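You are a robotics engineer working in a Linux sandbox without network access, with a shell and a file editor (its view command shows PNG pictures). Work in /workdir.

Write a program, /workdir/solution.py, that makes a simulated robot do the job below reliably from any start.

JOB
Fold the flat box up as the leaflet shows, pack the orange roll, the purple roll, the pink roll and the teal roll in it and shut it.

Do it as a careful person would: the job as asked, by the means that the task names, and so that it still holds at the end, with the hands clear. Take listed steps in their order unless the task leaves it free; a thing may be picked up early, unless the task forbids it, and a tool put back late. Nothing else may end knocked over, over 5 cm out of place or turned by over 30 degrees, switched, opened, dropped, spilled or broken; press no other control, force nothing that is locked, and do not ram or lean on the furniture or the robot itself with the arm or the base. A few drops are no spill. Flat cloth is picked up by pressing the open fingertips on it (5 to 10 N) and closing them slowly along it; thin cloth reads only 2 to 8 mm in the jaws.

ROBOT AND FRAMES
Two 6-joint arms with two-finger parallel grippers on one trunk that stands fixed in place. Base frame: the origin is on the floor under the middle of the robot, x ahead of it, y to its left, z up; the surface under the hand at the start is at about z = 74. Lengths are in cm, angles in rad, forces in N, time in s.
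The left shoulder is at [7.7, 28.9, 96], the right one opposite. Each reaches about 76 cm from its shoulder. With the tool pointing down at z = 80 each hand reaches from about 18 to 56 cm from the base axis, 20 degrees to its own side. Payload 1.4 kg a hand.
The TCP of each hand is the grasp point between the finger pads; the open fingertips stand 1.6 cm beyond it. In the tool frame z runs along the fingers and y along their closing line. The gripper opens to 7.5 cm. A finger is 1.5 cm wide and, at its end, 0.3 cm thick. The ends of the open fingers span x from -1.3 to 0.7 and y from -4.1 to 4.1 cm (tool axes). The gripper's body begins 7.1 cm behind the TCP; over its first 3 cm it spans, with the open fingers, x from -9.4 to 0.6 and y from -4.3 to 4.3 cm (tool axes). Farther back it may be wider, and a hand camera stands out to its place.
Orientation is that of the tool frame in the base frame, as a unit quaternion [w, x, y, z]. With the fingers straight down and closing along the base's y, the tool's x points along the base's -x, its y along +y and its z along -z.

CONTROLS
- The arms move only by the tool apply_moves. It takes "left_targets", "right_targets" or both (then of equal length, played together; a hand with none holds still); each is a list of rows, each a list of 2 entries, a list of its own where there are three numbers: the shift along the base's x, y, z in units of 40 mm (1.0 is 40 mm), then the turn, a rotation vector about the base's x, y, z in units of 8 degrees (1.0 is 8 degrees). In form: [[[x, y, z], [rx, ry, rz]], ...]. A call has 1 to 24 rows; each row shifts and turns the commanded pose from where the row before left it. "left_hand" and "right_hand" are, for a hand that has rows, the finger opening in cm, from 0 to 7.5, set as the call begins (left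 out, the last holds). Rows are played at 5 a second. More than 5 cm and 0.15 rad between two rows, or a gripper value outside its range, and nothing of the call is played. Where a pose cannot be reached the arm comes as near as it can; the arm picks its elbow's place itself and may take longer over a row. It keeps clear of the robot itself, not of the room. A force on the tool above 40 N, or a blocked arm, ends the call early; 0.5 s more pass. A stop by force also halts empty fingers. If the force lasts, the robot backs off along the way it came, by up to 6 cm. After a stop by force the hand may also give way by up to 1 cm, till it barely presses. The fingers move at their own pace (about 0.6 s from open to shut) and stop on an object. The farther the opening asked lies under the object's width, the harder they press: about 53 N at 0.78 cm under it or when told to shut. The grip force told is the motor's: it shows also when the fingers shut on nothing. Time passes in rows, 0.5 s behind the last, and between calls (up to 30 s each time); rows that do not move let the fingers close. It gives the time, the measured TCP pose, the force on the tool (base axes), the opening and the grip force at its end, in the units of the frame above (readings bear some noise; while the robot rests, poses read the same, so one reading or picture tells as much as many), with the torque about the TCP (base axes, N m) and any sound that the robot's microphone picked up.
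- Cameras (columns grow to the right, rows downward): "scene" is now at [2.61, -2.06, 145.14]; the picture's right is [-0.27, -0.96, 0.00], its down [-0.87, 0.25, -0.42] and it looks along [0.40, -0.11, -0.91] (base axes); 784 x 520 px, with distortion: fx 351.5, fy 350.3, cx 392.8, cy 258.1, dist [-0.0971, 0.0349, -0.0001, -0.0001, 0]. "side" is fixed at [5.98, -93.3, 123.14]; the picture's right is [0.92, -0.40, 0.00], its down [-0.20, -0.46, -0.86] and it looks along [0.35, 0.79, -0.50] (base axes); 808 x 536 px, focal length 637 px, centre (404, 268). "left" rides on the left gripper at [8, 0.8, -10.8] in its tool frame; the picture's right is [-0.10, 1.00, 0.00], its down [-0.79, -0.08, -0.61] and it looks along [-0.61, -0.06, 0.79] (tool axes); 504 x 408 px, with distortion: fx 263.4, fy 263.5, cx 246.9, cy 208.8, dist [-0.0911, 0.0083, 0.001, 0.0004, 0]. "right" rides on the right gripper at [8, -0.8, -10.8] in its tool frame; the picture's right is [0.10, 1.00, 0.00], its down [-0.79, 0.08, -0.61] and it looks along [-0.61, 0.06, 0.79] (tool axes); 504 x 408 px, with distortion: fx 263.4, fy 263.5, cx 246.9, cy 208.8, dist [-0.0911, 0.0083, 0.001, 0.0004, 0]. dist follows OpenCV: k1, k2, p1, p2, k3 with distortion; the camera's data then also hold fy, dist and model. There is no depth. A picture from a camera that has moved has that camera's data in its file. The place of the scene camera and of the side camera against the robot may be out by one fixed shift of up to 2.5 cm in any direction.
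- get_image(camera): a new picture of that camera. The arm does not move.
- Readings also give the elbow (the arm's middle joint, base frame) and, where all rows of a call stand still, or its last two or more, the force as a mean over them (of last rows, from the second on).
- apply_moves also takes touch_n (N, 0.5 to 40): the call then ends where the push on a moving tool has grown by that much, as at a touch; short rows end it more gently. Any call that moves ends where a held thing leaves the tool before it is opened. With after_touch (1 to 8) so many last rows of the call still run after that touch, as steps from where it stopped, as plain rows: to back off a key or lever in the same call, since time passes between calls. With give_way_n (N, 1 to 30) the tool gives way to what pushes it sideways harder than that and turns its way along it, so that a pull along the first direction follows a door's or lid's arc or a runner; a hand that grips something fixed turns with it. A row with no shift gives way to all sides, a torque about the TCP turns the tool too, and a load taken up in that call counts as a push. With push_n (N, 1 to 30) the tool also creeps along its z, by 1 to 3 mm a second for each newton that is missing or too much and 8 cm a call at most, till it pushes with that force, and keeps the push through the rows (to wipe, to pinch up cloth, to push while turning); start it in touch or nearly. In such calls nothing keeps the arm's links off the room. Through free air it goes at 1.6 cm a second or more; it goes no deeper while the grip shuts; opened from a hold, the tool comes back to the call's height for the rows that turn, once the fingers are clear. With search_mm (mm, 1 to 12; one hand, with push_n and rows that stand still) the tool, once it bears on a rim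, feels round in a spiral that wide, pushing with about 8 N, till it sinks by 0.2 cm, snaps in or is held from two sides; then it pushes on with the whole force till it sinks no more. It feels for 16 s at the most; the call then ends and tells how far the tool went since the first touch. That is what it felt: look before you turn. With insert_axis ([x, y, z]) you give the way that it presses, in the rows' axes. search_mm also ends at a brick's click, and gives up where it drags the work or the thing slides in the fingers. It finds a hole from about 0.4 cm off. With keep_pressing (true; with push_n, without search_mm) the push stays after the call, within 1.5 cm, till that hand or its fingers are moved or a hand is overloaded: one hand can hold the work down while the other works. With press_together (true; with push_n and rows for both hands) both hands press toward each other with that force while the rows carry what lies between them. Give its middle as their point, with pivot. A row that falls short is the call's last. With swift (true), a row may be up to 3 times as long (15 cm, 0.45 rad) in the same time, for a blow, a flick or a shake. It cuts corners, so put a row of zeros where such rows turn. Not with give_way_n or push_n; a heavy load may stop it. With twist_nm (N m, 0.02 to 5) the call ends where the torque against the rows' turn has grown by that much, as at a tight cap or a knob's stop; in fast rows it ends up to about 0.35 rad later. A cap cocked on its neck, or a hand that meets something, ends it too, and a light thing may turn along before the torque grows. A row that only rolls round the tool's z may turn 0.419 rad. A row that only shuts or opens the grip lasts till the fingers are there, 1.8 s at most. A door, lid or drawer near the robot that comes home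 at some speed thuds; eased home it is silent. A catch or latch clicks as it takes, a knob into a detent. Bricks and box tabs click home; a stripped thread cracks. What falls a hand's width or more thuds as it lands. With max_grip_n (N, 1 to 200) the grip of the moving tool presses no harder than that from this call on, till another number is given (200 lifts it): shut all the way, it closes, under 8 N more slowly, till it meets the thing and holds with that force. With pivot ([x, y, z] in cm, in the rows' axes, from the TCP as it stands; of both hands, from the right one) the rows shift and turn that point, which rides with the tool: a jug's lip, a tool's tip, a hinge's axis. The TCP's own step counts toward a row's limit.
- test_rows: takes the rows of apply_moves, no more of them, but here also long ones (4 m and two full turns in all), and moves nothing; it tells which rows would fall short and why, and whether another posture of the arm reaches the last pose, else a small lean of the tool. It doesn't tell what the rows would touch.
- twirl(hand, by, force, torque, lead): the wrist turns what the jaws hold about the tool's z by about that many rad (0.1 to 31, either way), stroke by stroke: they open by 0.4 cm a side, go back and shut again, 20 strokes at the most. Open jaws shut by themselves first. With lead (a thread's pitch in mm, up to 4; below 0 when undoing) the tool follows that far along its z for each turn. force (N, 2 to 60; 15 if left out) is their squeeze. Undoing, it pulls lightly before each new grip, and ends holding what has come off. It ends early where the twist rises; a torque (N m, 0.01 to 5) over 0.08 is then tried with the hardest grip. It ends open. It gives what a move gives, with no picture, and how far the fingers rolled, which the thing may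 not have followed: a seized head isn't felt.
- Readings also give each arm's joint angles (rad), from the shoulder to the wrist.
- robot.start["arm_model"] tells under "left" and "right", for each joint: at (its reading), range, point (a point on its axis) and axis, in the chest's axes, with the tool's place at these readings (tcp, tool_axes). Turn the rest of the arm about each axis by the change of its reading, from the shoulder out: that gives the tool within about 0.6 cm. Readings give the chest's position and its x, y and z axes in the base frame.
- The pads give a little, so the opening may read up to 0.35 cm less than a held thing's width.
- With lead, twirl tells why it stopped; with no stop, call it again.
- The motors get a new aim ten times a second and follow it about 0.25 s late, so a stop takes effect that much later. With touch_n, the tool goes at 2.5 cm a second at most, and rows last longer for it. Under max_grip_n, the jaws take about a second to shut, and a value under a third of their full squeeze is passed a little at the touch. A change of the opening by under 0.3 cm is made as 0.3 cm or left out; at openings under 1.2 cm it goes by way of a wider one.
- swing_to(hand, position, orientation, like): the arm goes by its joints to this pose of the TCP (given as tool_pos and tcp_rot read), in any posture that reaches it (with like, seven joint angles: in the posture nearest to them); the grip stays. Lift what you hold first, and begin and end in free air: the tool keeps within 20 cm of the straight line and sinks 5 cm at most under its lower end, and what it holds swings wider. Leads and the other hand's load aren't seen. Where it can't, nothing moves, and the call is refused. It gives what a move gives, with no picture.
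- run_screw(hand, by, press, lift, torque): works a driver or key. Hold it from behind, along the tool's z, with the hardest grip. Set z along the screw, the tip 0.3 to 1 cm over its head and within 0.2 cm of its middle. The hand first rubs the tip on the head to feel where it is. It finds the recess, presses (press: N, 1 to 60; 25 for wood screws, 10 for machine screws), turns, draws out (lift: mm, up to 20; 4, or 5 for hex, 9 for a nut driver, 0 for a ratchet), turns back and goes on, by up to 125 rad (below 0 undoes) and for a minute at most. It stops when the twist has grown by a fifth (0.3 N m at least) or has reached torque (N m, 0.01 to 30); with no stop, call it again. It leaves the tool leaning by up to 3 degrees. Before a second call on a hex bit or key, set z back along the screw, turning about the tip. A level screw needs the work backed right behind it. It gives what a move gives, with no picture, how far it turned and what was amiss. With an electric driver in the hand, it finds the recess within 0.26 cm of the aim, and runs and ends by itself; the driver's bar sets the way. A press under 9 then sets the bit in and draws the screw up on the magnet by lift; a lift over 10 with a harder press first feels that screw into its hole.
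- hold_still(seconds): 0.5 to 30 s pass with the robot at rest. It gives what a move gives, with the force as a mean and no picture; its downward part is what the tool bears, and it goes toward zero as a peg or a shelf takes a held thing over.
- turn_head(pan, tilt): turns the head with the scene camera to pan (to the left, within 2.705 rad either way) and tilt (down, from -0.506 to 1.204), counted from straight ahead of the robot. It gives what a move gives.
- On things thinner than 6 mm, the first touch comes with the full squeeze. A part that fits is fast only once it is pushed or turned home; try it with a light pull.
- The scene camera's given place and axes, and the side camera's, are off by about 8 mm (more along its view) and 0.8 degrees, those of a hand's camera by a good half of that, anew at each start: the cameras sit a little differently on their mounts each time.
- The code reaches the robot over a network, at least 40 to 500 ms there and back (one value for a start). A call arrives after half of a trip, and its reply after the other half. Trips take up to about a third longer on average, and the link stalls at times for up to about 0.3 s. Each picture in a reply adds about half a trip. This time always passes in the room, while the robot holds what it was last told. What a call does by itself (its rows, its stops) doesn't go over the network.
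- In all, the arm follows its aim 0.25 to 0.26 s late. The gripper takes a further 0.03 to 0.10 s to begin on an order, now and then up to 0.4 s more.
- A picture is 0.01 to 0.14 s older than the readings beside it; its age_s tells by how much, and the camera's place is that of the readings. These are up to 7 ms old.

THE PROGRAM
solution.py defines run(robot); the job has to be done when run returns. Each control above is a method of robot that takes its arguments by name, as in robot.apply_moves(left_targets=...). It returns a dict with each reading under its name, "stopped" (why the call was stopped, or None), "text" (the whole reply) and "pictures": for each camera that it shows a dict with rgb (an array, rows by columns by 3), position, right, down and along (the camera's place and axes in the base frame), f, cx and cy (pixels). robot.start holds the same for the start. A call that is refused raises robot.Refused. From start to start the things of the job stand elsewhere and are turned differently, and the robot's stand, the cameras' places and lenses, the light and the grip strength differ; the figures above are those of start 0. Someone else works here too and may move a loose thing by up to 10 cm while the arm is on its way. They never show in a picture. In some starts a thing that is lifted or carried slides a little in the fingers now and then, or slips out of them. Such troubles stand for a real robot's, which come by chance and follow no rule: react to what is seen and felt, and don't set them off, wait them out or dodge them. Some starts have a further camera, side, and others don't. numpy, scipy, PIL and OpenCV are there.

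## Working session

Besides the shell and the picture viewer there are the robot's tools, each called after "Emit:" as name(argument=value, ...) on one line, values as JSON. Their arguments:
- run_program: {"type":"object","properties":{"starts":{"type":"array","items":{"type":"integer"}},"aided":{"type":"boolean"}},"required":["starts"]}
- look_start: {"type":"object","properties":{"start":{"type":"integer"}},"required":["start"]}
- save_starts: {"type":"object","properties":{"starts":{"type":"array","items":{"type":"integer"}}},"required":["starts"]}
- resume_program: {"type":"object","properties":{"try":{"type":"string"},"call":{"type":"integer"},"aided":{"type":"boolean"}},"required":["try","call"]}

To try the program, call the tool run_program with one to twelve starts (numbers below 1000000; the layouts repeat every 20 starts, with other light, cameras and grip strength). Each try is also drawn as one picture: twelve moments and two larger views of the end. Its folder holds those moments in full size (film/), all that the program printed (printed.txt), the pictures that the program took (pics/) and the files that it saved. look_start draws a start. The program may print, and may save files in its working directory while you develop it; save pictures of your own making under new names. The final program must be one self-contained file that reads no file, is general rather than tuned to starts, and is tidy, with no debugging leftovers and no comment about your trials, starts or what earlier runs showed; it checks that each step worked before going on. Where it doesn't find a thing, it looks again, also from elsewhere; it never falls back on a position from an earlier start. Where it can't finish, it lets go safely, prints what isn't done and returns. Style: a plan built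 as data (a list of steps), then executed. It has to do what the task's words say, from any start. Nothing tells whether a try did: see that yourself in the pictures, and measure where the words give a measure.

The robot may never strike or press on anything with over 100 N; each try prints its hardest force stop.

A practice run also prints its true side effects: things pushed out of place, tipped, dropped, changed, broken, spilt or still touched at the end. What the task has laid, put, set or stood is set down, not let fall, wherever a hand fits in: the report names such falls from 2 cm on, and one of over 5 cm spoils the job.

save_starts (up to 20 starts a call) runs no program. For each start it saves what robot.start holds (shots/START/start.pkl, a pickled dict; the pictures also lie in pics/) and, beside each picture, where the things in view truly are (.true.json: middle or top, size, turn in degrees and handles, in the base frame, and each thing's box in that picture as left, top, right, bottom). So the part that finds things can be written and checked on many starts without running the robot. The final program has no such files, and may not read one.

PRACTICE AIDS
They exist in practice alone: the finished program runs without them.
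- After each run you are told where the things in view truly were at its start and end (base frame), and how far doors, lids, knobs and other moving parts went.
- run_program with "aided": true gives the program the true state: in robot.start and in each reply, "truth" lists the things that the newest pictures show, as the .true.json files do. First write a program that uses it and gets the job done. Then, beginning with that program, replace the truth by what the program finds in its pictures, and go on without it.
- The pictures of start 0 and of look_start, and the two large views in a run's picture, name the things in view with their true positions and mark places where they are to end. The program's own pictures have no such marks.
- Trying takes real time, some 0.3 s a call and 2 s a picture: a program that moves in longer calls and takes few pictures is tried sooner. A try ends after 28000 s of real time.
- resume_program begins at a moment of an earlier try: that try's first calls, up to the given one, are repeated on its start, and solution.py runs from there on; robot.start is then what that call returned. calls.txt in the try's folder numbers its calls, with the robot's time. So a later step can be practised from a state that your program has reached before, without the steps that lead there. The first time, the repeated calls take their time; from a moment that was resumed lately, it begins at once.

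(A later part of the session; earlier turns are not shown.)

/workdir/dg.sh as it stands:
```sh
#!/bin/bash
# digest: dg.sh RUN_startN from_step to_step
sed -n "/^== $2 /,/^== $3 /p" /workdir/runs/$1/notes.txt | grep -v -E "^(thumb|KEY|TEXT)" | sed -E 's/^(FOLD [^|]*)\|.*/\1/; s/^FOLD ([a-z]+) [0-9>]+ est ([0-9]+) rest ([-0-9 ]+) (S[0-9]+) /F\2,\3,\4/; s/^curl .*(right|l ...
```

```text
truly, parts that move: flat box right front ear turns from 90 (shut) to 0 (open) degrees: 0 at the start, -28.2 to 155 on the way, 89.5 at the end; flat box right side turns from 90 (shut) to 0 (open) degrees: 0 at the start, 0 to 148.6 on the way, 89 at the end; flat box wall top turns from 90 (shut) to 0 (open) degrees: 0 at the start, -0.1 to 114.2 on the way, 92.6 at the end; flat box inner wall turns from 90 (shut) to 0 (open) degrees: 0 at the start, -3.6 to 109.4 on the way, 87.5 at the end; flat box front wall turns from 90 (shut) to 0 (open) degrees: -0 at the start, -0.9 to 90.9 on the way, 89.3 at the end; flat box right back ear turns from 90 (shut) to 0 (open) degrees: 0 at the start, -28.5 to 164 on the way, 90.5 at the end; flat box left front ear turns from 90 (shut) to 0 (open) degrees: 0 at the start, -25.5 to 152.3 on the way, 89.5 at the end; flat box back wall turns from 90 (shut) to 0 (open) degrees: -0 at the start, -1 to 90.7 on the way, 88 at the end
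Trying to fold the far front ear in: the fingers missed the far front ear
Trying to pack the purple roll: the purple roll is not where it was
Trying to pack the teal roll: the teal roll is not seen in the box
all done

start 56: the program ran to its end; ended at 2674 s after 1268 calls; force stops 0; side effects: none; picture: runs/113_start56/film.png
truly, at the start (base frame, cm): flat box middle [33.8, -32.7, 74.1], turned -175.0 degrees; orange roll middle [35.7, 11.8, 75.5], turned -140.0 degrees; flat box inside top [33.9, -32.8, 74.3], turned -175.0 degrees; purple roll middle [35.7, 3.2, 75.5], turned -105.0 degrees; pink roll middle [44.3, 11.8, 75.5], turned -70.0 degrees; teal roll middle [44.3, 3.2, 75.5], turned -35.0 degrees; door lever middle [8.9, 57.2, 102.1], turned to -0.0 degrees (shut 0.0, open 40.0); flat box inner wall middle [32.4, -17.6, 74.1], turned to 0.0 degrees (shut 90.0, open 0.0); flat box wall top middle [32.6, -19.8, 74.1], turned to 0.0 degrees (shut 90.0, open 0.0); flat box front wall middle [32.8, -22.1, 74.1], turned to -0.0 degrees (shut 90.0, open 0.0); flat box right front ear middle [22.8, -22.9, 74.1], turned to 0.0 degrees (shut 90.0, open 0.0); flat box left front ear middle [42.9, -21.0, 74.1], turned to 0.0 degrees (shut 90.0, open 0.0); flat box right side middle [23.8, -33.6, 74.1], turned to 0.0 degrees (shut 90.0, open 0.0); flat box left side middle [43.9, -31.7, 74.1], turned to 0.0 degrees (shut 90.0, open 0.0); flat box back wall middle [34.8, -43.3, 74.1], turned to -0.0 degrees (shut 90.0, open 0.0); flat box right back ear middle [24.8, -44.1, 74.1], turned to 0.0 degrees (shut 90.0, open 0.0)
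truly, at the end (base frame, cm): flat box middle [41.6, -10.4, 74.1], turned 177.0 degrees; orange roll middle [38.1, -13.8, 75.4], turned -115.0 degrees; flat box inside top [41.6, -10.6, 74.3], turned 177.0 degrees; purple roll middle [44.7, -14.0, 75.4], turned -93.0 degrees; pink roll middle [38.3, -7.1, 75.4], turned -88.0 degrees; teal roll middle [44.5, -7.7, 75.4], turned 53.0 degrees; door lever middle [8.9, 57.2, 102.1], turned to -0.0 degrees (shut 0.0, open 40.0); label roll tray middle [39.9, 7.7, 74.6], turned -91.0 degrees; flat box wall top middle [42.0, -2.1, 78.1], turned to 90.3 degrees (shut 90.0, open 0.0); flat box right front ear middle [36.2, -1.8, 76.1], turned to 89.5 degrees (shut 90.0, open 0.0); flat box front wall middle [42.0, -1.7, 76.1], turned to 89.2 degrees (shut 90.0, open 0.0)
truly, parts that move: door lever turns from 0 (shut) to 40 (open) degrees: -0 at the start, -0 to -0 on the way, -0 at the end; flat box inner wall turns from 90 (shut) to 0 (open) degrees: 0 at the start, -0.9 to 111.2 on the way, 88.7 at the end; flat box wall top turns from 90 (shut) to 0 (open) degrees: 0 at the start, -0.1 to 105 on the way, 90.3 at the end; flat box front wall turns from 90 (shut) to 0 (open) degrees: -0 at the start, -1.8 to 91.5 on the way, 89.2 at the end; flat box right front ear turns from 90 (shut) to 0 (open) degrees: 0 at the start, -28.6 to 161.3 on the way, 89.5 at the end; flat box left front ear turns from 90 (shut) to 0 (open) degrees: 0 at the start, -25 to 152.5 on the way, 89.5 at the end; flat box right side turns from 90 (shut) to 0 (open) degrees: 0 at the start, 0 to 148.9 on the way, 89.5 at the end; flat box left side turns from 90 (shut) to 0 (open) degrees: 0 at the start, 0 to 147.4 on the way, 89.5 at the end
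Trying to roll the inner wall in and lock its tabs: the tabs do not go into their slots
Trying to roll the inner wall in and lock its tabs: the front wall does not rise
all done

start 43: the program ran to its end; ended at 2496 s after 1332 calls; force stops 0; side effects: none; picture: runs/113_start43/film.png
truly, at the start (base frame, cm): flat box middle [50.1, -17.2, 74.1], turned 174.0 degrees; orange roll middle [40.7, 26.8, 75.5], turned -140.0 degrees; flat box inside top [50.1, -17.3, 74.3], turned 174.0 degrees; purple roll middle [40.7, 18.2, 75.5], turned -105.0 degrees; pink roll middle [49.3, 26.8, 75.5], turned -70.0 degrees; teal roll middle [49.3, 18.2, 75.5], turned -35.0 degrees; label roll tray middle [45.0, 22.5, 74.6], turned -90.0 degrees; flat box right front ear middle [41.2, -5.4, 74.1], turned to 0.0 degrees (shut 90.0, open 0.0); flat box right side middle [40.1, -16.1, 74.1], turned to 0.0 degrees (shut 90.0, open 0.0); flat box right back ear middle [39.0, -26.6, 74.1], turned to 0.0 degrees (shut 90.0, open 0.0); flat box inner wall middle [51.7, -2.1, 74.1], turned to 0.0 degrees (shut 90.0, open 0.0); flat box front wall middle [51.2, -6.6, 74.1], turned to -0.0 degrees (shut 90.0, open 0.0); flat box wall top middle [51.5, -4.3, 74.1], turned to 0.0 degrees (shut 90.0, open 0.0); flat box back wall middle [49.0, -27.7, 74.1], turned to -0.0 degrees (shut 90.0, open 0.0); flat box right lid wing middle [38.8, -37.1, 74.1], turned to 0.0 degrees (shut 90.0, open 0.0); flat box left front ear middle [61.3, -7.5, 74.1], turned to 0.0 degrees (shut 90.0, open 0.0)
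truly, at the end (base frame, cm): flat box middle [40.3, -10.2, 74.1], turned 178.0 degrees; orange roll middle [37.2, -15.7, 75.4], turned -85.0 degrees; flat box inside top [40.3, -10.4, 74.3], turned 178.0 degrees; purple roll middle [43.7, -15.8, 75.4], turned -22.0 degrees; pink roll middle [36.5, -9.9, 75.4], turned -79.0 degrees; teal roll middle [43.9, -9.8, 75.4], turned -6.0 degrees; label roll tray middle [45.0, 22.5, 74.6], turned -90.0 degrees; door lever middle [13.9, 72.2, 102.1], turned to -0.0 degrees (shut 0.0, open 40.0); flat box wall top middle [40.6, -1.9, 78.0], turned to 91.0 degrees (shut 90.0, open 0.0)
truly, parts that move: flat box right front ear turns from 90 (shut) to 0 (open) degrees: 0 at the start, -23.4 to 161.4 on the way, 89.5 at the end; flat box right side turns from 90 (shut) to 0 (open) degrees: 0 at the start, 0 to 146.7 on the way, 89.5 at the end; flat box right back ear turns from 90 (shut) to 0 (open) degrees: 0 at the start, -23.8 to 164.7 on the way, 89.4 at the end; flat box inner wall turns from 90 (shut) to 0 (open) degrees: 0 at the start, -1 to 110.1 on the way, 88 at the end; flat box front wall turns from 90 (shut) to 0 (open) degrees: -0 at the start, -1.2 to 90.7 on the way, 89.2 at the end; flat box wall top turns from 90 (shut) to 0 (open) degrees: 0 at the start, -0.1 to 103 on the way, 91 at the end; flat box back wall turns from 90 (shut) to 0 (open) degrees: -0 at the start, -1.3 to 90.7 on the way, 86.9 at the end; flat box right lid wing turns from 90 (shut) to 0 (open) degrees: 0 at the start, 0 to 162.1 on the way, 87.2 at the end
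all done

start 48: the program ran to its end; ended at 3151 s after 1574 calls; force stops 0; side effects: roll tray was pushed out of place; picture: runs/113_start48/film.png
truly, at the start (base frame, cm): flat box middle [42.6, -22.8, 74.1], turned -175.0 degrees; orange roll middle [34.6, 7.6, 75.5], turned -133.0 degrees; flat box inside top [42.7, -22.9, 74.3], turned -175.0 degrees; purple roll middle [35.7, -0.9, 75.5], turned -98.0 degrees; pink roll middle [43.1, 8.7, 75.5], turned -63.0 degrees; teal roll middle [44.2, 0.1, 75.5], turned -28.0 degrees; flat box right side middle [32.6, -23.6, 74.1], turned to 0.0 degrees (shut 90.0, open 0.0); label roll tray middle [39.4, 3.9, 74.6], turned -83.0 degrees; flat box right back ear middle [33.4, -34.1, 74.1], turned to 0.0 degrees (shut 90.0, open 0.0); flat box right front ear middle [31.7, -12.8, 74.1], turned to 0.0 degrees (shut 90.0, open 0.0); flat box back wall middle [43.5, -33.3, 74.1], turned to -0.0 degrees (shut 90.0, open 0.0); flat box front wall middle [41.8, -12.2, 74.1], turned to -0.0 degrees (shut 90.0, open 0.0); flat box inner wall middle [41.4, -7.6, 74.1], turned to 0.0 degrees (shut 90.0, open 0.0); flat box wall top middle [41.6, -9.9, 74.1], turned to 0.0 degrees (shut 90.0, open 0.0); flat box right lid wing middle [35.2, -44.4, 74.1], turned to 0.0 degrees (shut 90.0, open 0.0); flat box left side middle [52.7, -21.9, 74.1], turned to 0.0 degrees (shut 90.0, open 0.0)
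truly, at the end (base frame, cm): flat box middle [43.1, -4.0, 74.1], turned -171.0 degrees; orange roll middle [40.3, -8.2, 75.4], turned -83.0 degrees; flat box inside top [43.1, -4.2, 74.3], turned -171.0 degrees; purple roll middle [46.7, -7.1, 75.4], turned -18.0 degrees; pink roll middle [40.1, -1.7, 75.4], turned 90.0 degrees; teal roll middle [45.5, -0.9, 75.4], turned 83.0 degrees; label roll tray middle [39.3, 13.4, 74.6], turned -81.0 degrees; flat box wall top middle [41.8, 4.2, 78.0], turned to 91.2 degrees (shut 90.0, open 0.0); flat box front wall middle [41.8, 4.5, 76.1], turned to 89.2 degrees (shut 90.0, open 0.0); flat box right front ear middle [36.2, 3.3, 76.1], turned to 89.5 degrees (shut 90.0, open 0.0); flat box inner wall middle [41.9, 3.8, 76.1], turned to 87.8 degrees (shut 90.0, open 0.0); flat box left front ear middle [47.5, 5.1, 76.1], turned to 89.5 degrees (shut 90.0, open 0.0)
truly, parts that move: flat box right side turns from 90 (shut) to 0 (open) degrees: 0 at the start, 0 to 146.3 on the way, 89.6 at the end; flat box right back ear turns from 90 (shut) to 0 (open) degrees: 0 at the start, -22.7 to 164.6 on the way, 88.6 at the end; flat box right front ear turns from 90 (shut) to 0 (open) degrees: 0 at the start, -22.4 to 160.5 on the way, 89.5 at the end; flat box back wall turns from 90 (shut) to 0 (open) degrees: -0 at the start, -1.3 to 90.7 on the way, 78.6 at the end; flat box front wall turns from 90 (shut) to 0 (open) degrees: -0 at the start, -1.7 to 91.1 on the way, 89.2 at the end; flat box inner wall turns from 90 (shut) to 0 (open) degrees: 0 at the start, -1.1 to 108.2 on the way, 87.8 at the end; flat box wall top turns from 90 (shut) to 0 (open) degrees: 0 at the start, -0.1 to 98.5 on the way, 91.2 at the end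; flat box right lid wing turns from 90 (shut) to 0 (open) degrees: 0 at the start, 0 to 166 on the way, 87.2 at the end
Trying to fold the near side up: the fingers missed the near side
Trying to shut the lid: the flap does not go in
Trying to shut the lid: the flap does not go in
Trying to shut the lid: the arms cannot reach the box as they need to
Trying to shut the lid: the arms cannot reach the box as they need to
Trying to shut the lid: the arms cannot reach the box as they need to
Trying to shut the lid: the arms cannot reach the box as they need to
Trying to shut the lid: the arms cannot reach the box as they need to
Not done from step 20 shut the lid

start 52: the program ran to its end; ended at 2511 s after 1262 calls; force stops 2, the hardest at 40 N; side effects: none; picture: runs/113_start52/film.png
truly, at the start (base frame, cm): flat box middle [36.2, -30.8, 74.1], turned -175.0 degrees; orange roll middle [36.2, 13.1, 75.5], turned -144.0 degrees; flat box inside top [36.2, -30.9, 74.3], turned -175.0 degrees; purple roll middle [35.6, 4.5, 75.5], turned -109.0 degrees; pink roll middle [44.8, 12.5, 75.5], turned -74.0 degrees; teal roll middle [44.1, 3.9, 75.5], turned -39.0 degrees; flat box right front ear middle [25.3, -20.9, 74.1], turned to 0.0 degrees (shut 90.0, open 0.0); flat box inner wall middle [35.0, -15.7, 74.1], turned to 0.0 degrees (shut 90.0, open 0.0); label roll tray middle [40.2, 8.5, 74.6], turned -94.0 degrees; flat box wall top middle [35.2, -17.9, 74.1], turned to 0.0 degrees (shut 90.0, open 0.0); flat box front wall middle [35.4, -20.2, 74.1], turned to -0.0 degrees (shut 90.0, open 0.0); flat box right side middle [26.1, -31.6, 74.1], turned to 0.0 degrees (shut 90.0, open 0.0); flat box left front ear middle [45.4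, -19.2, 74.1], turned to 0.0 degrees (shut 90.0, open 0.0); flat box left side middle [46.3, -30.0, 74.1], turned to 0.0 degrees (shut 90.0, open 0.0); flat box right back ear middle [27.0, -42.1, 74.1], turned to 0.0 degrees (shut 90.0, open 0.0); flat box back wall middle [37.1, -41.4, 74.1], turned to -0.0 degrees (shut 90.0, open 0.0)
truly, at the end (base frame, cm): flat box middle [40.5, -11.4, 74.1], turned 177.0 degrees; orange roll middle [36.6, -14.7, 75.4], turned 51.0 degrees; flat box inside top [40.5, -11.6, 74.3], turned 177.0 degrees; purple roll middle [43.1, -14.8, 75.4], turned -65.0 degrees; pink roll middle [37.3, -8.2, 75.4], turned -90.0 degrees; teal roll middle [43.3, -8.9, 75.4], turned 49.0 degrees; door lever middle [8.9, 57.2, 102.1], turned to -0.0 degrees (shut 0.0, open 40.0); label roll tray middle [40.0, 8.5, 74.6], turned -94.0 degrees; flat box right back ear middle [34.1, -19.4, 76.1], turned to 89.4 degrees (shut 90.0, open 0.0)
truly, parts that move: flat box right front ear turns from 90 (shut) to 0 (open) degrees: 0 at the start, -25 to 160.6 on the way, 89.5 at the end; flat box inner wall turns from 90 (shut) to 0 (open) degrees: 0 at the start, -1.1 to 111.3 on the way, 89.5 at the end; flat box wall top turns from 90 (shut) to 0 (open) degrees: 0 at the start, -0.1 to 101.9 on the way, 89.5 at the end; flat box front wall turns from 90 (shut) to 0 (open) degrees: -0 at the start, -1.5 to 91.5 on the way, 89.2 at the end; flat box right side turns from 90 (shut) to 0 (open) degrees: 0 at the start, 0 to 147.4 on the way, 89.5 at the end; flat box left front ear turns from 90 (shut) to 0 (open) degrees: 0 at the start, -27.9 to 153.2 on the way, 89.5 at the end; flat box left side turns from 90 (shut) to 0 (open) degrees: 0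 at the start, 0 to 148.5 on the way, 89.5 at the end; flat box right back ear turns from 90 (shut) to 0 (open) degrees: 0 at the start, -25.3 to 162.3 on the way, 89.4 at the end
Trying to roll the inner wall in and lock its tabs: the front wall does not rise
Trying to pack the teal roll: the box is not seen where it should be
all done

start 55: the program ran to its end; ended at 3555 s after 1564 calls; force stops 0; side effects: none; picture: runs/113_start55/film.png
truly, at the start (base frame, cm): flat box middle [34.8, -27.0, 74.1], turned 144.0 degrees; orange roll middle [31.0, 12.5, 75.5], turned -141.0 degrees; flat box inside top [34.6, -27.2, 74.3], turned 144.0 degrees; purple roll middle [30.9, 3.9, 75.5], turned -106.0 degrees; pink roll middle [39.6, 12.4, 75.5], turned -71.0 degrees; teal roll middle [39.5, 3.8, 75.5], turned -36.0 degrees; label roll tray middle [35.3, 8.2, 74.6], turned -91.0 degrees; flat box right side middle [26.6, -21.0, 74.1], turned to 0.0 degrees (shut 90.0, open 0.0); flat box front wall middle [41.0, -18.4, 74.1], turned to -0.0 degrees (shut 90.0, open 0.0); flat box right front ear middle [33.0, -12.4, 74.1], turned to 0.0 degrees (shut 90.0, open 0.0); flat box wall top middle [42.4, -16.6, 74.1], turned to 0.0 degrees (shut 90.0, open 0.0); flat box back wall middle [28.5, -35.6, 74.1], turned to -0.0 degrees (shut 90.0, open 0.0); flat box inner wall middle [43.7, -14.8, 74.1], turned to 0.0 degrees (shut 90.0, open 0.0); flat box right back ear middle [20.4, -29.6, 74.1], turned to 0.0 degrees (shut 90.0, open 0.0); flat box left side middle [42.9, -33.0, 74.1], turned to 0.0 degrees (shut 90.0, open 0.0); flat box left front ear middle [49.2, -24.3, 74.1], turned to 0.0 degrees (shut 90.0, open 0.0)
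truly, at the end (base frame, cm): flat box middle [41.9, -10.3, 74.1], turned 174.0 degrees; orange roll middle [38.3, -15.6, 75.4], turned -168.0 degrees; flat box inside top [41.9, -10.5, 74.3], turned 174.0 degrees; purple roll middle [44.5, -16.2, 75.4], turned -96.0 degrees; pink roll middle [38.8, -9.4, 75.4], turned -88.0 degrees; teal roll middle [45.1, -10.1, 75.4], turned 50.0 degrees; door lever middle [3.9, 57.2, 102.1], turned to -0.0 degrees (shut 0.0, open 40.0); label roll tray middle [35.3, 8.3, 74.6], turned -91.0 degrees; flat box right back ear middle [35.2, -18.0, 76.1], turned to 89.2 degrees (shut 90.0, open 0.0)
truly, parts that move: flat box right side turns from 90 (shut) to 0 (open) degrees: 0 at the start, 0 to 146.8 on the way, 89.5 at the end; flat box front wall turns from 90 (shut) to 0 (open) degrees: -0 at the start, -3.3 to 90.9 on the way, 89.2 at the end; flat box right front ear turns from 90 (shut) to 0 (open) degrees: 0 at the start, -23.4 to 160.9 on the way, 89.5 at the end; flat box wall top turns from 90 (shut) to 0 (open) degrees: 0 at the start, -0.2 to 103.9 on the way, 90.8 at the end; flat box back wall turns from 90 (shut) to 0 (open) degrees: -0 at the start, -2.4 to 90.7 on the way, 86.9 at the end; flat box inner wall turns from 90 (shut) to 0 (open) degrees: 0 at the start, -0.8 to 108.8 on the way, 88.5 at the end; flat box right back ear turns from 90 (shut) to 0 (open) degrees: 0 at the start, -23.7 to 162.4 on the way, 89.2 at the end; flat box left side turns from 90 (shut) to 0 (open) degrees: 0 at the start, 0 to 147.7 on the way, 89.5 at the end
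Trying to roll the inner wall in and lock its tabs: the front wall does not rise
Trying to roll the inner wall in and lock its tabs: the front wall does not rise
Trying to roll the inner wall in and lock its tabs: the front wall does not rise
Trying to roll the inner wall in and lock its tabs: the front wall does not rise
Trying to roll the inner wall in and lock its tabs: the front wall does not rise
Trying to pack the orange roll: the fingers missed the orange roll
all done
```

```bash
cd /workdir && cat tk.py && python3 tk.py 113_start57 113_start48 2>&1 | cut -c1-220 | head -150
```

```text
import sys,re
for run in sys.argv[1:]:
    L=open(f'runs/{run}/log.txt').read().split('\n'); A={}; on=False; rows=[]; n=0
    for l in L:
        if not l.startswith('#'):
            for k,v in re.findall(r' (bw|lid|flap)(-?\d+)',l.split('|')[-1]): A[k]=int(v)
        if re.match(r'# \d+ tuck',l) or (on and ('FAILED' in l or ' done' in l)):
            if rows and n<2: print(run,' | '.join(rows),'=>',A); n+=1
            on=True; rows=[]
        elif on and re.match(r'# \d+ \d+ -?[\d.]+ ',l): st=l[2:].split()
        elif on and ' go:' in l:
            e=re.search(r' e([-\d.]+),([-\d.]+),([-\d.]+) r\S+ F(\S+) ',l); g=re.search(r'o([\d.]+)g(\d+)',l)
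            rows.append(f"{st[0]},{st[1]} p{st[3]},{st[4]} e{e[2]},{e[3]} Fz{e[4].split(',')[2]} g{g[2]} {A['bw']},{A['lid']},{A['flap']}")
113_start57 70,55 p0,0 e-0.4,0.1 Fz1 g0 91,69,49 | 70,70 p1.5,0.2 e-0.2,0.1 Fz2 g1 89,71,55 | 70,85 p3.2,0.3 e-0.5,-0.2 Fz3 g1 85,78,67 | 70,100 p4.5,0.0 e0.6,-0.1 Fz1 g2 84,78,82 | 70,100 p5.3,-0.2 e0.1,0.1 Fz1 g2 84,77
113_start57 70,55 p0,0 e-0.2,-0.1 Fz-1 g0 85,80,58 | 70,70 p1.5,-0.1 e-0.8,0.2 Fz0 g0 85,80,58 | 70,85 p3.2,0.2 e-1.9,0.0 Fz1 g1 85,82,60 | 70,100 p4.5,0.5 e-1.2,0.0 Fz0 g1 85,82,79 | 70,100 p5.3,0.6 e-1.4,-0.1 Fz1 g1 85
113_start48 70,37 p0,0 e-0.5,0.4 Fz2 g0 91,69,50 | 70,52 p1.5,0.7 e0.2,0.1 Fz4 g1 91,71,56 | 70,85 p3.2,0.7 e0.5,-0.7 Fz2 g1 89,81,50 | 70,100 p4.5,-0.3 e1.4,-0.3 Fz1 g3 86,84,50 | 70,100 p5.3,-0.9 e1.0,0.2 Fz3 g4 86,82,
113_start48 70,38 p0,0 e0.4,0.1 Fz0 g0 84,77,32 | 70,53 p1.5,0.2 e0.0,-0.3 Fz2 g0 84,79,39 | 70,85 p3.2,-0.3 e-0.8,0.4 Fz3 g1 85,82,39 | 70,100 p4.5,0.4 e0.7,-0.6 Fz1 g2 85,85,39 | 70,100 p5.3,-0.5 e0.7,-0.4 Fz1 g2 85,85
```

```bash
cd /workdir && for s in 58 40 41 45 46 49 56 43 52 55; do echo "--- $s"; grep -E "tuck" runs/113_start$s/notes.txt | cut -c1-230; done
```

```text
--- 58
1135 tuck (10, -1) bw91/90 lid58/60 flap50/60 B38,-12,-7 d-0.7,-1.0,-1.5
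1153 tuck (10, -1) nbe88/91 bw79/90 lid66/59 nwg88/87 flap70/67 B37,-9,-8 d-0.9,0.2,-1.8
1171 tuck (10, -1) bw87/90 lid95/88 flap84/61 B38,-10,-7 d-1.0,-0.2,-1.2
--- 40
1524 tuck (10, -1) bw91/90 lid59/60 flap49/51 B38,-12,-7 d-0.7,0.1,0.3
1541 tuck (10, -1) bw81/90 lid68/58 flap65/65 B38,-10,-7 d-0.7,1.0,0.2
1559 tuck (10, -1) bw87/90 lid95/87 flap84/62 B38,-11,-7 d-0.4,0.4,0.0
--- 41
1282 tuck (20, -1) fbe90/88 bw91/90 lid62/61 B38,-13,-3 d0.4,0.8,1.5
1311 tuck (20, -1) bw87/90 lid95/92 flap84/64 B38,-13,-3 d-0.3,1.5,1.3
--- 45
1237 tuck (10, -1) bw91/90 lid62/61 flap49/58 B38,-12,-13 d0.1,-0.4,-0.4
1255 tuck (10, -1) bw87/90 lid95/87 flap83/60 B38,-12,-12 d-0.7,0.1,-0.9
--- 46
1142 tuck (10, -1) bw91/90 lid59/61 flap50/54 B41,-10,-8 d0.9,-0.2,-0.9
1159 tuck (10, -1) bw87/90 lid95/92 flap83/56 B41,-11,-7 d0.0,0.5,-0.6
--- 49
1181 tuck (10, -1) bw91/90 lid58/60 B38,-11,-2 d-0.9,0.9,1.9
1199 tuck (10, -1) bw86/90 lid93/66 flap114/80 B36,-7,-4 d-1.8,1.4,5.6
1227 tuck (10, -1) lid94/90 flap84/60 B36,-7,-4 d-1.6,1.5,1.3
--- 56
1241 tuck (10, -1) bw91/90 lid62/59 flap48/49 B41,-11,-3 d0.8,0.0,-0.3
1258 tuck (10, -1) ns90/89 bw87/90 lid95/89 flap84/59 B41,-11,-3 d0.3,0.3,0.3
--- 43
1285 tuck (10, -1) fbe90/89 bw91/90 lid64/61 B39,-12,-2 d0.8,0.5,-0.2
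1301 tuck (10, -1) bw80/90 lid66/56 flap63/78 B40,-10,-2 d1.1,0.5,-0.3
1323 tuck (10, -1) bw87/90 lid95/88 flap84/57 B40,-10,-2 d0.4,0.7,-0.2
--- 52
1236 tuck (10, -1) bw91/90 lid62/60 flap50/55 B40,-12,-3 d0.6,0.2,-0.3
1252 tuck (10, -1) bw87/90 lid95/86 flap84/62 B40,-11,-3 d0.8,-0.4,0.4
--- 55
1520 tuck (20, -1) bw91/90 lid57/58 fwg86/82 B42,-12,-7 d0.4,1.5,3.4
1537 tuck (20, -1) bw82/90 lid68/62 nwg90/88 flap65/83 B42,-9,-8 d-0.4,2.7,2.8
1555 tuck (20, -1) bw87/90 lid95/90 flap84/64 B42,-10,-6 d-0.3,2.4,2.6
```

```bash
cd /workdir && for s in 57 48 58 40 43 55 49; do python3 tk.py 113_start$s | sed 's/ | /\n    /g' ; done 2>&1 | cut -c1-200 | head -190
```

```text
113_start57 70,55 p0,0 e-0.4,0.1 Fz1 g0 91,69,49
    70,70 p1.5,0.2 e-0.2,0.1 Fz2 g1 89,71,55
    70,85 p3.2,0.3 e-0.5,-0.2 Fz3 g1 85,78,67
    70,100 p4.5,0.0 e0.6,-0.1 Fz1 g2 84,78,82
    70,100 p5.3,-0.2 e0.1,0.1 Fz1 g2 84,77,90
    76,100 p5.3,0.9 e-0.4,-0.1 Fz1 g2 85,82,93
    81,100 p5.3,1.9 e-0.3,-0.3 Fz2 g3 85,87,93
    85,100 p5.3,3.4 e-0.4,0.0 Fz4 g2 86,90,97
    86,85 p0,3 e-1.0,-0.3 Fz1 g0 86,91,96
    88,90 p0,6 e-0.9,0.3 Fz8 g0 86,94,93
    88,90 p0,9 e-1.1,0.5 Fz12 g0 86,94,93
    88,90 p0,1 e-0.9,0.3 Fz3 g0 86,94,92 => {'bw': 82, 'lid': 68, 'flap': 59}
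113_start57 70,55 p0,0 e-0.2,-0.1 Fz-1 g0 85,80,58
    70,70 p1.5,-0.1 e-0.8,0.2 Fz0 g0 85,80,58
    70,85 p3.2,0.2 e-1.9,0.0 Fz1 g1 85,82,60
    70,100 p4.5,0.5 e-1.2,0.0 Fz0 g1 85,82,79
    70,100 p5.3,0.6 e-1.4,-0.1 Fz1 g1 85,82,84
    76,100 p5.3,1.6 e-1.8,0.5 Fz3 g1 85,84,84
    81,100 p5.3,2.6 e-1.7,1.2 Fz5 g1 85,84,85
    85,100 p5.3,4.1 e-1.8,1.6 Fz4 g0 85,85,93
    77,100 p5.3,0.6 e-1.9,0.5 Fz0 g1 85,83,96
    70,100 p6.0,0.6 e-1.8,0.1 Fz1 g1 85,79,102
    70,100 p6.8,1.1 e-1.9,0.2 Fz3 g2 85,79,102
    76,100 p6.8,2.6 e-2.0,-0.1 Fz0 g2 85,86,102
    81,100 p6.8,3.6 e-2.0,0.0 Fz1 g2 86,89,102
    85,100 p6.8,5.1 e-2.2,1.0 Fz4 g1 86,89,106
    77,100 p6.8,1.6 e-1.7,-0.1 Fz1 g2 86,86,104
    70,100 p7.5,1.6 e-1.6,-0.5 Fz0 g2 85,82,113
    70,100 p8.3,1.1 e-1.5,-0.5 Fz1 g2 85,82,113
    76,100 p8.3,1.6 e-2.0,-0.1 Fz1 g2 85,86,114
    81,100 p8.3,2.6 e-2.1,-0.1 Fz0 g2 86,90,114
    85,100 p8.3,4.1 e-2.0,0.4 Fz1 g1 86,91,116
    77,100 p8.3,0.6 e-2.1,0.7 Fz0 g3 86,83,120
    70,55 p0,0 e-0.2,0.1 Fz1 g0 85,81,69 => {'bw': 85, 'lid': 76, 'flap': 69}
113_start48 70,37 p0,0 e-0.5,0.4 Fz2 g0 91,69,50
    70,52 p1.5,0.7 e0.2,0.1 Fz4 g1 91,71,56
    70,85 p3.2,0.7 e0.5,-0.7 Fz2 g1 89,81,50
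    70,100 p4.5,-0.3 e1.4,-0.3 Fz1 g3 86,84,50
    70,100 p5.3,-0.9 e1.0,0.2 Fz3 g4 86,82,50
    76,100 p5.3,0.3 e0.8,-0.2 Fz2 g3 86,89,41
    81,100 p5.3,1.3 e0.8,0.7 Fz4 g2 86,91,27
    85,100 p5.3,2.8 e-2.2,1.9 Fz2 g0 86,91,21
    77,100 p5.3,-0.7 e-4.5,2.2 Fz0 g0 86,78,28
    70,100 p6.0,-0.7 e-3.9,1.1 Fz1 g0 85,76,28
    70,100 p6.8,0.3 e-3.8,1.0 Fz2 g0 85,76,28
    76,100 p6.8,2.3 e-4.6,2.1 Fz3 g0 85,81,28
    81,100 p6.8,3.3 e-4.4,2.3 Fz4 g0 86,86,28
    85,100 p6.8,4.8 e-4.2,2.5 Fz4 g0 86,89,28
    77,100 p6.8,1.3 e-3.5,0.9 Fz1 g0 86,85,28
    70,100 p7.5,1.3 e-2.6,-0.2 Fz2 g0 86,82,28
    70,100 p8.3,1.4 e-2.8,-0.1 Fz2 g0 86,82,28
    76,100 p8.3,2.7 e-3.6,1.2 Fz4 g0 86,85,28
    81,100 p8.3,3.7 e-3.7,1.9 Fz4 g0 86,87,28
    85,100 p8.3,5.2 e-4.0,2.4 Fz5 g0 86,90,28
    77,100 p8.3,1.7 e-3.2,0.5 Fz2 g0 86,86,28
    70,37 p0,0 e-0.5,0.1 Fz-1 g0 84,78,30 => {'bw': 82, 'lid': 69, 'flap': 32}
113_start48 70,38 p0,0 e0.4,0.1 Fz0 g0 84,77,32
    70,53 p1.5,0.2 e0.0,-0.3 Fz2 g0 84,79,39
    70,85 p3.2,-0.3 e-0.8,0.4 Fz3 g1 85,82,39
    70,100 p4.5,0.4 e0.7,-0.6 Fz1 g2 85,85,39
    70,100 p5.3,-0.5 e0.7,-0.4 Fz1 g2 85,85,39
    76,100 p5.3,-0.2 e0.0,-0.1 Fz1 g3 86,89,39
    81,100 p5.3,0.8 e0.0,0.8 Fz3 g2 86,91,26
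    85,100 p5.3,2.3 e-2.6,1.9 Fz3 g0 86,91,16
    77,100 p5.3,-1.2 e-4.7,2.5 Fz0 g0 85,79,28
    70,100 p6.0,-1.2 e-5.1,1.7 Fz0 g0 84,73,28
    70,100 p6.8,-0.2 e-5.2,1.6 Fz2 g0 84,73,28
    76,100 p6.8,1.8 e-4.6,1.2 Fz1 g0 87,84,28
    81,100 p6.8,2.8 e-4.7,2.0 Fz3 g0 87,86,28
    85,100 p6.8,4.3 e-4.8,2.6 Fz3 g1 87,88,28
    77,100 p6.8,0.8 e-4.1,0.8 Fz0 g0 89,82,28
    70,100 p7.5,0.8 e-3.2,-0.2 Fz1 g0 88,80,28
    70,100 p8.3,0.8 e-3.3,-0.1 Fz1 g0 88,80,28
    76,100 p8.3,2.0 e-4.2,0.5 Fz0 g0 88,86,28
    81,100 p8.3,3.0 e-4.3,1.1 Fz0 g0 88,89,27
    85,100 p8.3,4.5 e-4.4,2.1 Fz4 g0 88,89,23
    77,100 p8.3,1.0 e-3.9,0.1 Fz0 g0 88,87,28
    70,38 p0,0 e-0.1,0.1 Fz-2 g0 84,77,30 => {'bw': 81, 'lid': 67, 'flap': 30}
113_start58 70,55 p0,0 e0.2,-1.1 Fz1 g0 91,74,50
    70,70 p1.5,-1.0 e-0.1,-0.7 Fz-1 g1 91,73,54
    70,85 p3.2,-2.0 e-0.5,-0.4 Fz2 g2 85,77,76
    70,100 p4.5,-2.6 e0.3,-0.2 Fz2 g2 84,77,93
    70,100 p5.3,-2.9 e0.1,-0.1 Fz1 g2 84,76,99
    76,100 p5.3,-2.1 e-0.4,-0.5 Fz0 g3 86,84,107
    81,100 p5.3,-1.1 e-0.4,-0.7 Fz1 g2 86,88,107
    85,100 p5.3,0.4 e-0.5,-0.7 Fz3 g2 86,92,107
    86,85 p0,3 e-1.1,-0.9 Fz3 g3 86,92,100
    88,90 p0,6 e-1.2,0.1 Fz9 g3 86,93,100
    88,90 p0,9 e-1.3,0.2 Fz13 g3 86,93,100
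    88,90 p0,1 e-1.1,0.1 Fz7 g3 86,93,100 => {'bw': 79, 'lid': 66, 'flap': 70}
113_start58 70,55 p0,0 e0.5,-1.1 Fz0 g0 85,80,64
    70,70 p1.5,-1.0 e-0.4,-0.8 Fz0 g0 85,80,64
    70,85 p3.2,-2.0 e-1.7,-0.3 Fz0 g1 85,80,66
    70,100 p4.5,-2.2 e-1.2,-0.1 Fz1 g1 85,78,86
    70,100 p5.3,-2.2 e-1.3,-0.1 Fz1 g2 85,78,88
    76,100 p5.3,-1.2 e-1.6,-0.7 Fz0 g1 85,85,91
    81,100 p5.3,-0.2 e-1.5,-0.6 Fz-1 g2 86,89,89
    85,100 p5.3,1.3 e-1.6,0.2 Fz4 g1 86,89,94
    86,85 p0,3 e-0.5,-1.0 Fz5 g0 86,92,92
    88,90 p0,6 e0.0,-1.3 Fz6 g1 86,95,84
    88,90 p0,9 e-0.1,-1.2 Fz10 g0 86,95,84
    88,90 p0,1 e-0.2,-1.2 Fz5 g0 86,95,84 => {'bw': 86, 'lid': 95, 'flap': 84}
113_start40 70,51 p0,0 e-0.1,-0.3 Fz1 g0 91,71,49
    70,66 p1.5,-0.5 e0.0,-0.1 Fz2 g1 91,71,57
    70,85 p3.2,-0.7 e0.0,-0.1 Fz2 g2 88,74,75
    70,100 p4.5,-1.0 e0.6,-0.1 Fz1 g2 84,77,94
    70,100 p5.3,-1.2 e0.3,0.0 Fz2 g2 84,77,97
    76,100 p5.3,-0.2 e0.0,-0.3 Fz0 g3 85,83,102
    81,100 p5.3,0.8 e0.0,-0.4 Fz2 g2 85,88,102
    85,100 p5.3,2.3 e-0.1,-0.3 Fz3 g2 86,91,102
    86,85 p0,3 e-0.8,-0.5 Fz2 g0 86,92,100
    88,90 p0,6 e-0.9,0.5 Fz9 g0 86,93,100
    88,90 p0,9 e-0.9,0.6 Fz13 g0 86,93,100
    88,90 p0,1 e-1.1,0.6 Fz8 g0 86,93,100 => {'bw': 81, 'lid': 68, 'flap': 65}
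113_start40 70,55 p0,0 e0.0,-0.3 Fz1 g0 85,80,61
    70,70 p1.5,-0.5 e-0.9,-0.1 Fz-1 g0 85,80,61
    70,85 p3.2,-0.6 e-1.2,0.0 Fz0 g1 85,77,73
    70,100 p4.5,-0.5 e-0.7,0.0 Fz1 g2 85,77,95
    70,100 p5.3,-0.5 e-0.8,0.0 Fz1 g1 85,77,97
    76,100 p5.3,0.6 e-1.2,-0.4 Fz1 g2 85,83,100
    81,100 p5.3,1.6 e-1.0,-0.5 Fz0 g2 86,88,99
    85,100 p5.3,3.1 e-1.1,0.0 Fz3 g1 86,90,99
    86,85 p0,3 e-0.5,-0.8 Fz2 g0 86,92,91
    88,90 p0,6 e0.1,-1.0 Fz5 g0 87,95,84
    88,90 p0,9 e0.0,-1.0 Fz9 g0 87,95,84
    88,90 p0,1 e0.2,-0.7 Fz0 g0 87,95,84 => {'bw': 87, 'lid': 95, 'flap': 84}
113_start43 70,51 p0,0 e0.2,-1.1 Fz3 g0 91,74,50
    70,66 p1.5,-1.0 e-0.3,0.4 Fz1 g0 88,74,52
    70,85 p3.2,-0.4 e-0.2,0.3 Fz2 g2 84,77,72
    70,100 p4.5,-0.0 e1.0,-0.2 Fz2 g3 84,77,89
    70,100 p5.3,-0.4 e0.9,-0.1 Fz1 g2 84,77,93
    76,100 p5.3,0.3 e0.2,-0.2 Fz1 g3 86,84,96
    81,100 p5.3,1.3 e0.2,-0.5 Fz1 g3 86,89,96
    85,100 p5.3,2.8 e0.1,0.0 Fz4 g2 86,90,97
    86,85 p0,3 e-0.6,-0.3 Fz2 g0 86,92,96
    88,90 p0,6 e-0.5,0.3 Fz7 g0 86,93,94
    88,90 p0,9 e-0.5,0.3 Fz11 g0 86,93,91
    88,90 p0,1 e-0.5,0.4 Fz4 g0 86,93,91 => {'bw': 79, 'lid': 66, 'flap': 63}
113_start43 70,55 p0,0 e-0.2,-0.1 Fz0 g0 84,77,57
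    70,70 p1.5,-0.2 e-1.0,0.2 Fz2 g0 84,77,57
    70,85 p3.2,0.3 e-1.6,-0.2 Fz0 g1 84,79,59
    70,100 p4.5,0.2 e-1.0,-0.1 Fz0 g1 84,77,79
    70,100 p5.3,0.1 e-1.2,0.0 Fz2 g1 84,77,82
    76,100 p5.3,1.1 e-1.8,-0.2 Fz1 g0 86,84,84
    81,100 p5.3,2.1 e-1.5,0.6 Fz3 g0 86,84,83
    85,100 p5.3,3.6 e-1.5,1.5 Fz6 g2 86,84,83
    77,100 p5.3,0.1 e-1.8,0.4 Fz0 g1 86,80,97
    70,100 p6.0,0.1 e-1.6,0.2 Fz1 g2 84,75,108
    70,100 p6.8,0.6 e-1.9,0.1 Fz2 g2 84,75,108
    76,100 p6.8,1.9 e-2.2,-0.1 Fz0 g2 85,82,108
    81,100 p6.8,2.9 e-2.1,-0.2 Fz1 g2 85,87,108
    85,100 p6.8,4.4 e-2.1,-0.3 Fz0 g3 86,90,108
    86,85 p0,3.9 e-0.3,-0.7 Fz2 g0 86,92,87
    88,90 p0,6 e0.5,-1.0 Fz4 g0 86,95,84
    88,90 p0,9 e0.4,-1.1 Fz8 g0 86,95,84
    88,90 p0,1 e0.2,-0.8 Fz2 g0 86,95,84 => {'bw': 86, 'lid': 95, 'flap': 84}
113_start55 70,50 p0,0 e-0.2,0.1 Fz1 g0 91,71,50
    70,65 p1.5,0.1 e-0.3,0.1 Fz1 g1 91,71,54
    70,85 p3.2,0.3 e-0.2,0.0 Fz2 g1 88,76,67
    70,100 p4.5,0.3 e1.0,-0.5 Fz1 g2 85,80,72
    70,100 p5.3,-0.6 e0.7,-0.4 Fz2 g2 85,80,77
    76,100 p5.3,-0.2 e0.1,-0.1 Fz1 g3 85,84,90
    81,100 p5.3,0.8 e0.1,-0.4 Fz1 g2 86,89,90
    85,100 p5.3,2.3 e-0.1,0.2 Fz4 g2 86,91,100
    86,85 p0,3 e-1.0,-0.2 Fz3 g0 86,91,98
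    88,90 p0,6 e-1.1,0.7 Fz8 g0 86,93,98
    88,90 p0,9 e-1.2,1.0 Fz13 g0 86,93,97
    88,90 p0,1 e-1.2,0.7 Fz5 g0 86,93,97 => {'bw': 82, 'lid': 68, 'flap': 65}
113_start55 70,55 p0,0 e0.4,0.3 Fz2 g0 85,79,60
    70,70 p1.5,0.4 e-0.1,0.1 Fz1 g0 85,80,60
    70,85 p3.2,0.6 e-0.9,0.0 Fz0 g0 85,79,61
    70,100 p4.5,0.7 e0.1,-0.6 Fz1 g1 85,81,72
    70,100 p5.3,-0.2 e-0.3,-0.4 Fz2 g1 85,80,83
    76,100 p5.3,0.2 e-0.9,-0.3 Fz0 g1 86,85,89
    81,100 p5.3,1.2 e-0.9,-0.4 Fz0 g1 86,89,90
    85,100 p5.3,2.7 e-1.0,0.4 Fz3 g1 86,89,97
    86,85 p0,3 e-0.6,-0.4 Fz2 g0 86,92,94
    88,90 p0,6 e0.0,-0.4 Fz7 g0 87,95,84
    88,90 p0,9 e0.1,-0.2 Fz11 g0 87,95,84
    88,90 p0,1 e-0.2,-0.4 Fz4 g0 87,95,84 => {'bw': 87, 'lid': 95, 'flap': 84}
113_start49 70,50 p0,0 e-0.6,0.1 Fz1 g0 91,69,50
    70,65 p1.5,0.2 e-0.5,0.2 Fz1 g1 91,70,57
    70,85 p3.2,0.5 e-0.3,-0.2 Fz1 g1 87,75,71
    70,100 p4.5,0.2 e0.5,-0.1 Fz1 g2 84,78,82
    70,100 p5.3,-0.0 e0.3,-0.1 Fz1 g2 84,78,90
    76,100 p5.3,0.8 e-0.3,-0.2 Fz2 g2 84,83,95
    81,100 p5.3,1.8 e-0.3,-0.3 Fz1 g2 86,87,95
    85,100 p5.3,3.3 e-0.3,-0.1 Fz4 g1 86,90,98
    86,85 p0,3 e-1.0,-0.2 Fz1 g0 86,92,96
    88,90 p0,6 e-0.9,0.4 Fz8 g0 86,94,94
```

```bash
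cd /workdir && for s in 57 48; do echo "--- $s"; W=200 ./dg.sh 113_start$s 20 21 | grep -v '^[0-9]* [0-9]* [0-9]* [-0-9.]* ' | head -50; done
```

```text
--- 57

== 20 call 1258;shut (-20, 1) [0. 9.5 2.6] [-0.2 -0.6 -0.7];1288 tuck (10, -1) bw91/90 lid63/60 flap49/57 B42,-9,6 d-0.1,-0.1,0.5;1304 tuck (10, -1) bw82/90 lid68/57 flap59/88 B43,-6,11 d-0.7,0.4,1.0;1332 tuck (10, -1) lid76/73 flap69/66 B45,-8,6 d-1.4,0.5,0.4;1350 tuck (10, -1) lid74/66 flap69/88 B45,-8,6 d-0.6,0.4,0.3;FAILED the flap does not go in;1350 failed B45,-8,6 d-0.6,0.4,0.3;shut (-10, 1) [3. 9.5 2.6] [-0. -0.7 -0.7];1376 tuck (10, -1) lid76/71 flap69/69 B46,-6,-7 d-0.4,0.3,1.5;1402 tuck (10, -1) flap55/55 B45,-6,-7 d-0.8,0.4,0.4;1426 tuck (10, -1) lid72/64 flap69/69 B45,-6,-5 d-0.4,0.5,1.1;1454 tuck (10, -1) flap57/57 B45,-6,-6 d-0.8,0.6,1.0;FAILED the flap does not go in;1454 failed B45,-6,-6 d-0.8,0.6,1.0;shut (-10, 1) [-3. 9.5 2.6] [ 0.2 -0.6 -0.7];1480 tuck (10, -1) bw85/90 lid77/68 flap57/62 B45,-6,-6 d-0.3,0.6,1.6;1507 tuck (10, -1) lid78/73 flap69/60 B46,-6,-9 d-0.5,0.5,1.1;1535 tuck (10, -1) lid76/70 flap55/53 B45,-6,-13 d-0.7,0.5,-0.1;1563 tuck (10, -1) B44,-6,-13 d-0.5,0.4,0.9;FAILED the flap does not go in;1563 failed B44,-6,-13 d-0.5,0.4,0.9;FAILED the orange roll and the teal roll cannot be seen;1578 failed bw82/54 lid68/58 flap55/50 B44,-6,-13 d0.5,0.6,1.5;FAILED the orange roll and the teal roll cannot be seen;1588 failed B44,-6,-13 d0.6,0.5,1.2;FAILED the orange roll and the teal roll cannot be seen;1598 failed B44,-6,-13 d0.7,0.6,1.2;FAILED the orange roll and the teal roll cannot be seen;1608 failed B44,-6,-13 d0.7,0.6,1.3;1608 done 2618s cpu 917 B44,-6,-13 d0.7,0.6,1.3;
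--- 48

== 20 call 1359;shut (0, 1) [-3. 9.5 2.6] [ 0.3 -0.6 -0.7];1388 tuck (20, -1) fbe90/89 bw91/90 lid61/61 flap50/37 B39,-16,-8 d0.5,1.7,1.9;1414 tuck (20, -1) bw82/90 lid69/65 flap32/38 B39,-16,-9 d1.1,1.0,1.0;1441 tuck (20, -1) B39,-15,-8 d1.0,1.1,1.4;1468 tuck (20, -1) bw79/90 lid66/62 flap25/40 B39,-14,-3 d0.6,1.3,2.1;FAILED the flap does not go in;1468 failed B39,-14,-3 d0.6,1.3,2.1;shut (-10, 1) [3. 9.5 2.6] [ 0. -0.7 -0.7];1490 tuck (10, -1) bw84/90 lid74/67 flap25/35 B39,-13,-6 d1.2,1.1,1.3;1506 tuck (10, -1) lid75/73 flap-3/36 B39,-14,-5 d1.2,0.5,1.8;1532 tuck (10, -1) lid74/57 flap-42/39 B39,-14,-9 d0.8,1.0,0.8;1548 tuck (10, -1) lid73/70 flap-50/87 B39,-14,-9 d1.0,0.8,1.3;FAILED the flap does not go in;1548 failed B39,-14,-9 d1.0,0.8,1.3;room 0 0.0 None;room 0 0.0 None;FAILED the arms cannot reach the box as they need to;1556 failed bw79/54 lid66/58 flap-41/50 B43,-4,9 d0.7,1.9,1.3;room 0 0.0 None;room 0 0.0 None;FAILED the arms cannot reach the box as they need to;1560 failed B43,-4,9 d1.6,1.0,1.1;room 0 0.0 None;room 0 0.0 None;FAILED the arms cannot reach the box as they need to;1564 failed B43,-4,9 d1.7,0.9,1.1;room 0 0.0 None;room 0 0.0 None;FAILED the arms cannot reach the box as they need to;1568 failed B43,-4,9 d1.8,0.9,1.1;room 0 0.0 None;room 0 0.0 None;FAILED the arms cannot reach the box as they need to;1572 failed B43,-4,9 d1.8,0.9,1.1;1572 done 1284s cpu 291 B43,-4,9 d1.8,0.9,1.1;
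```

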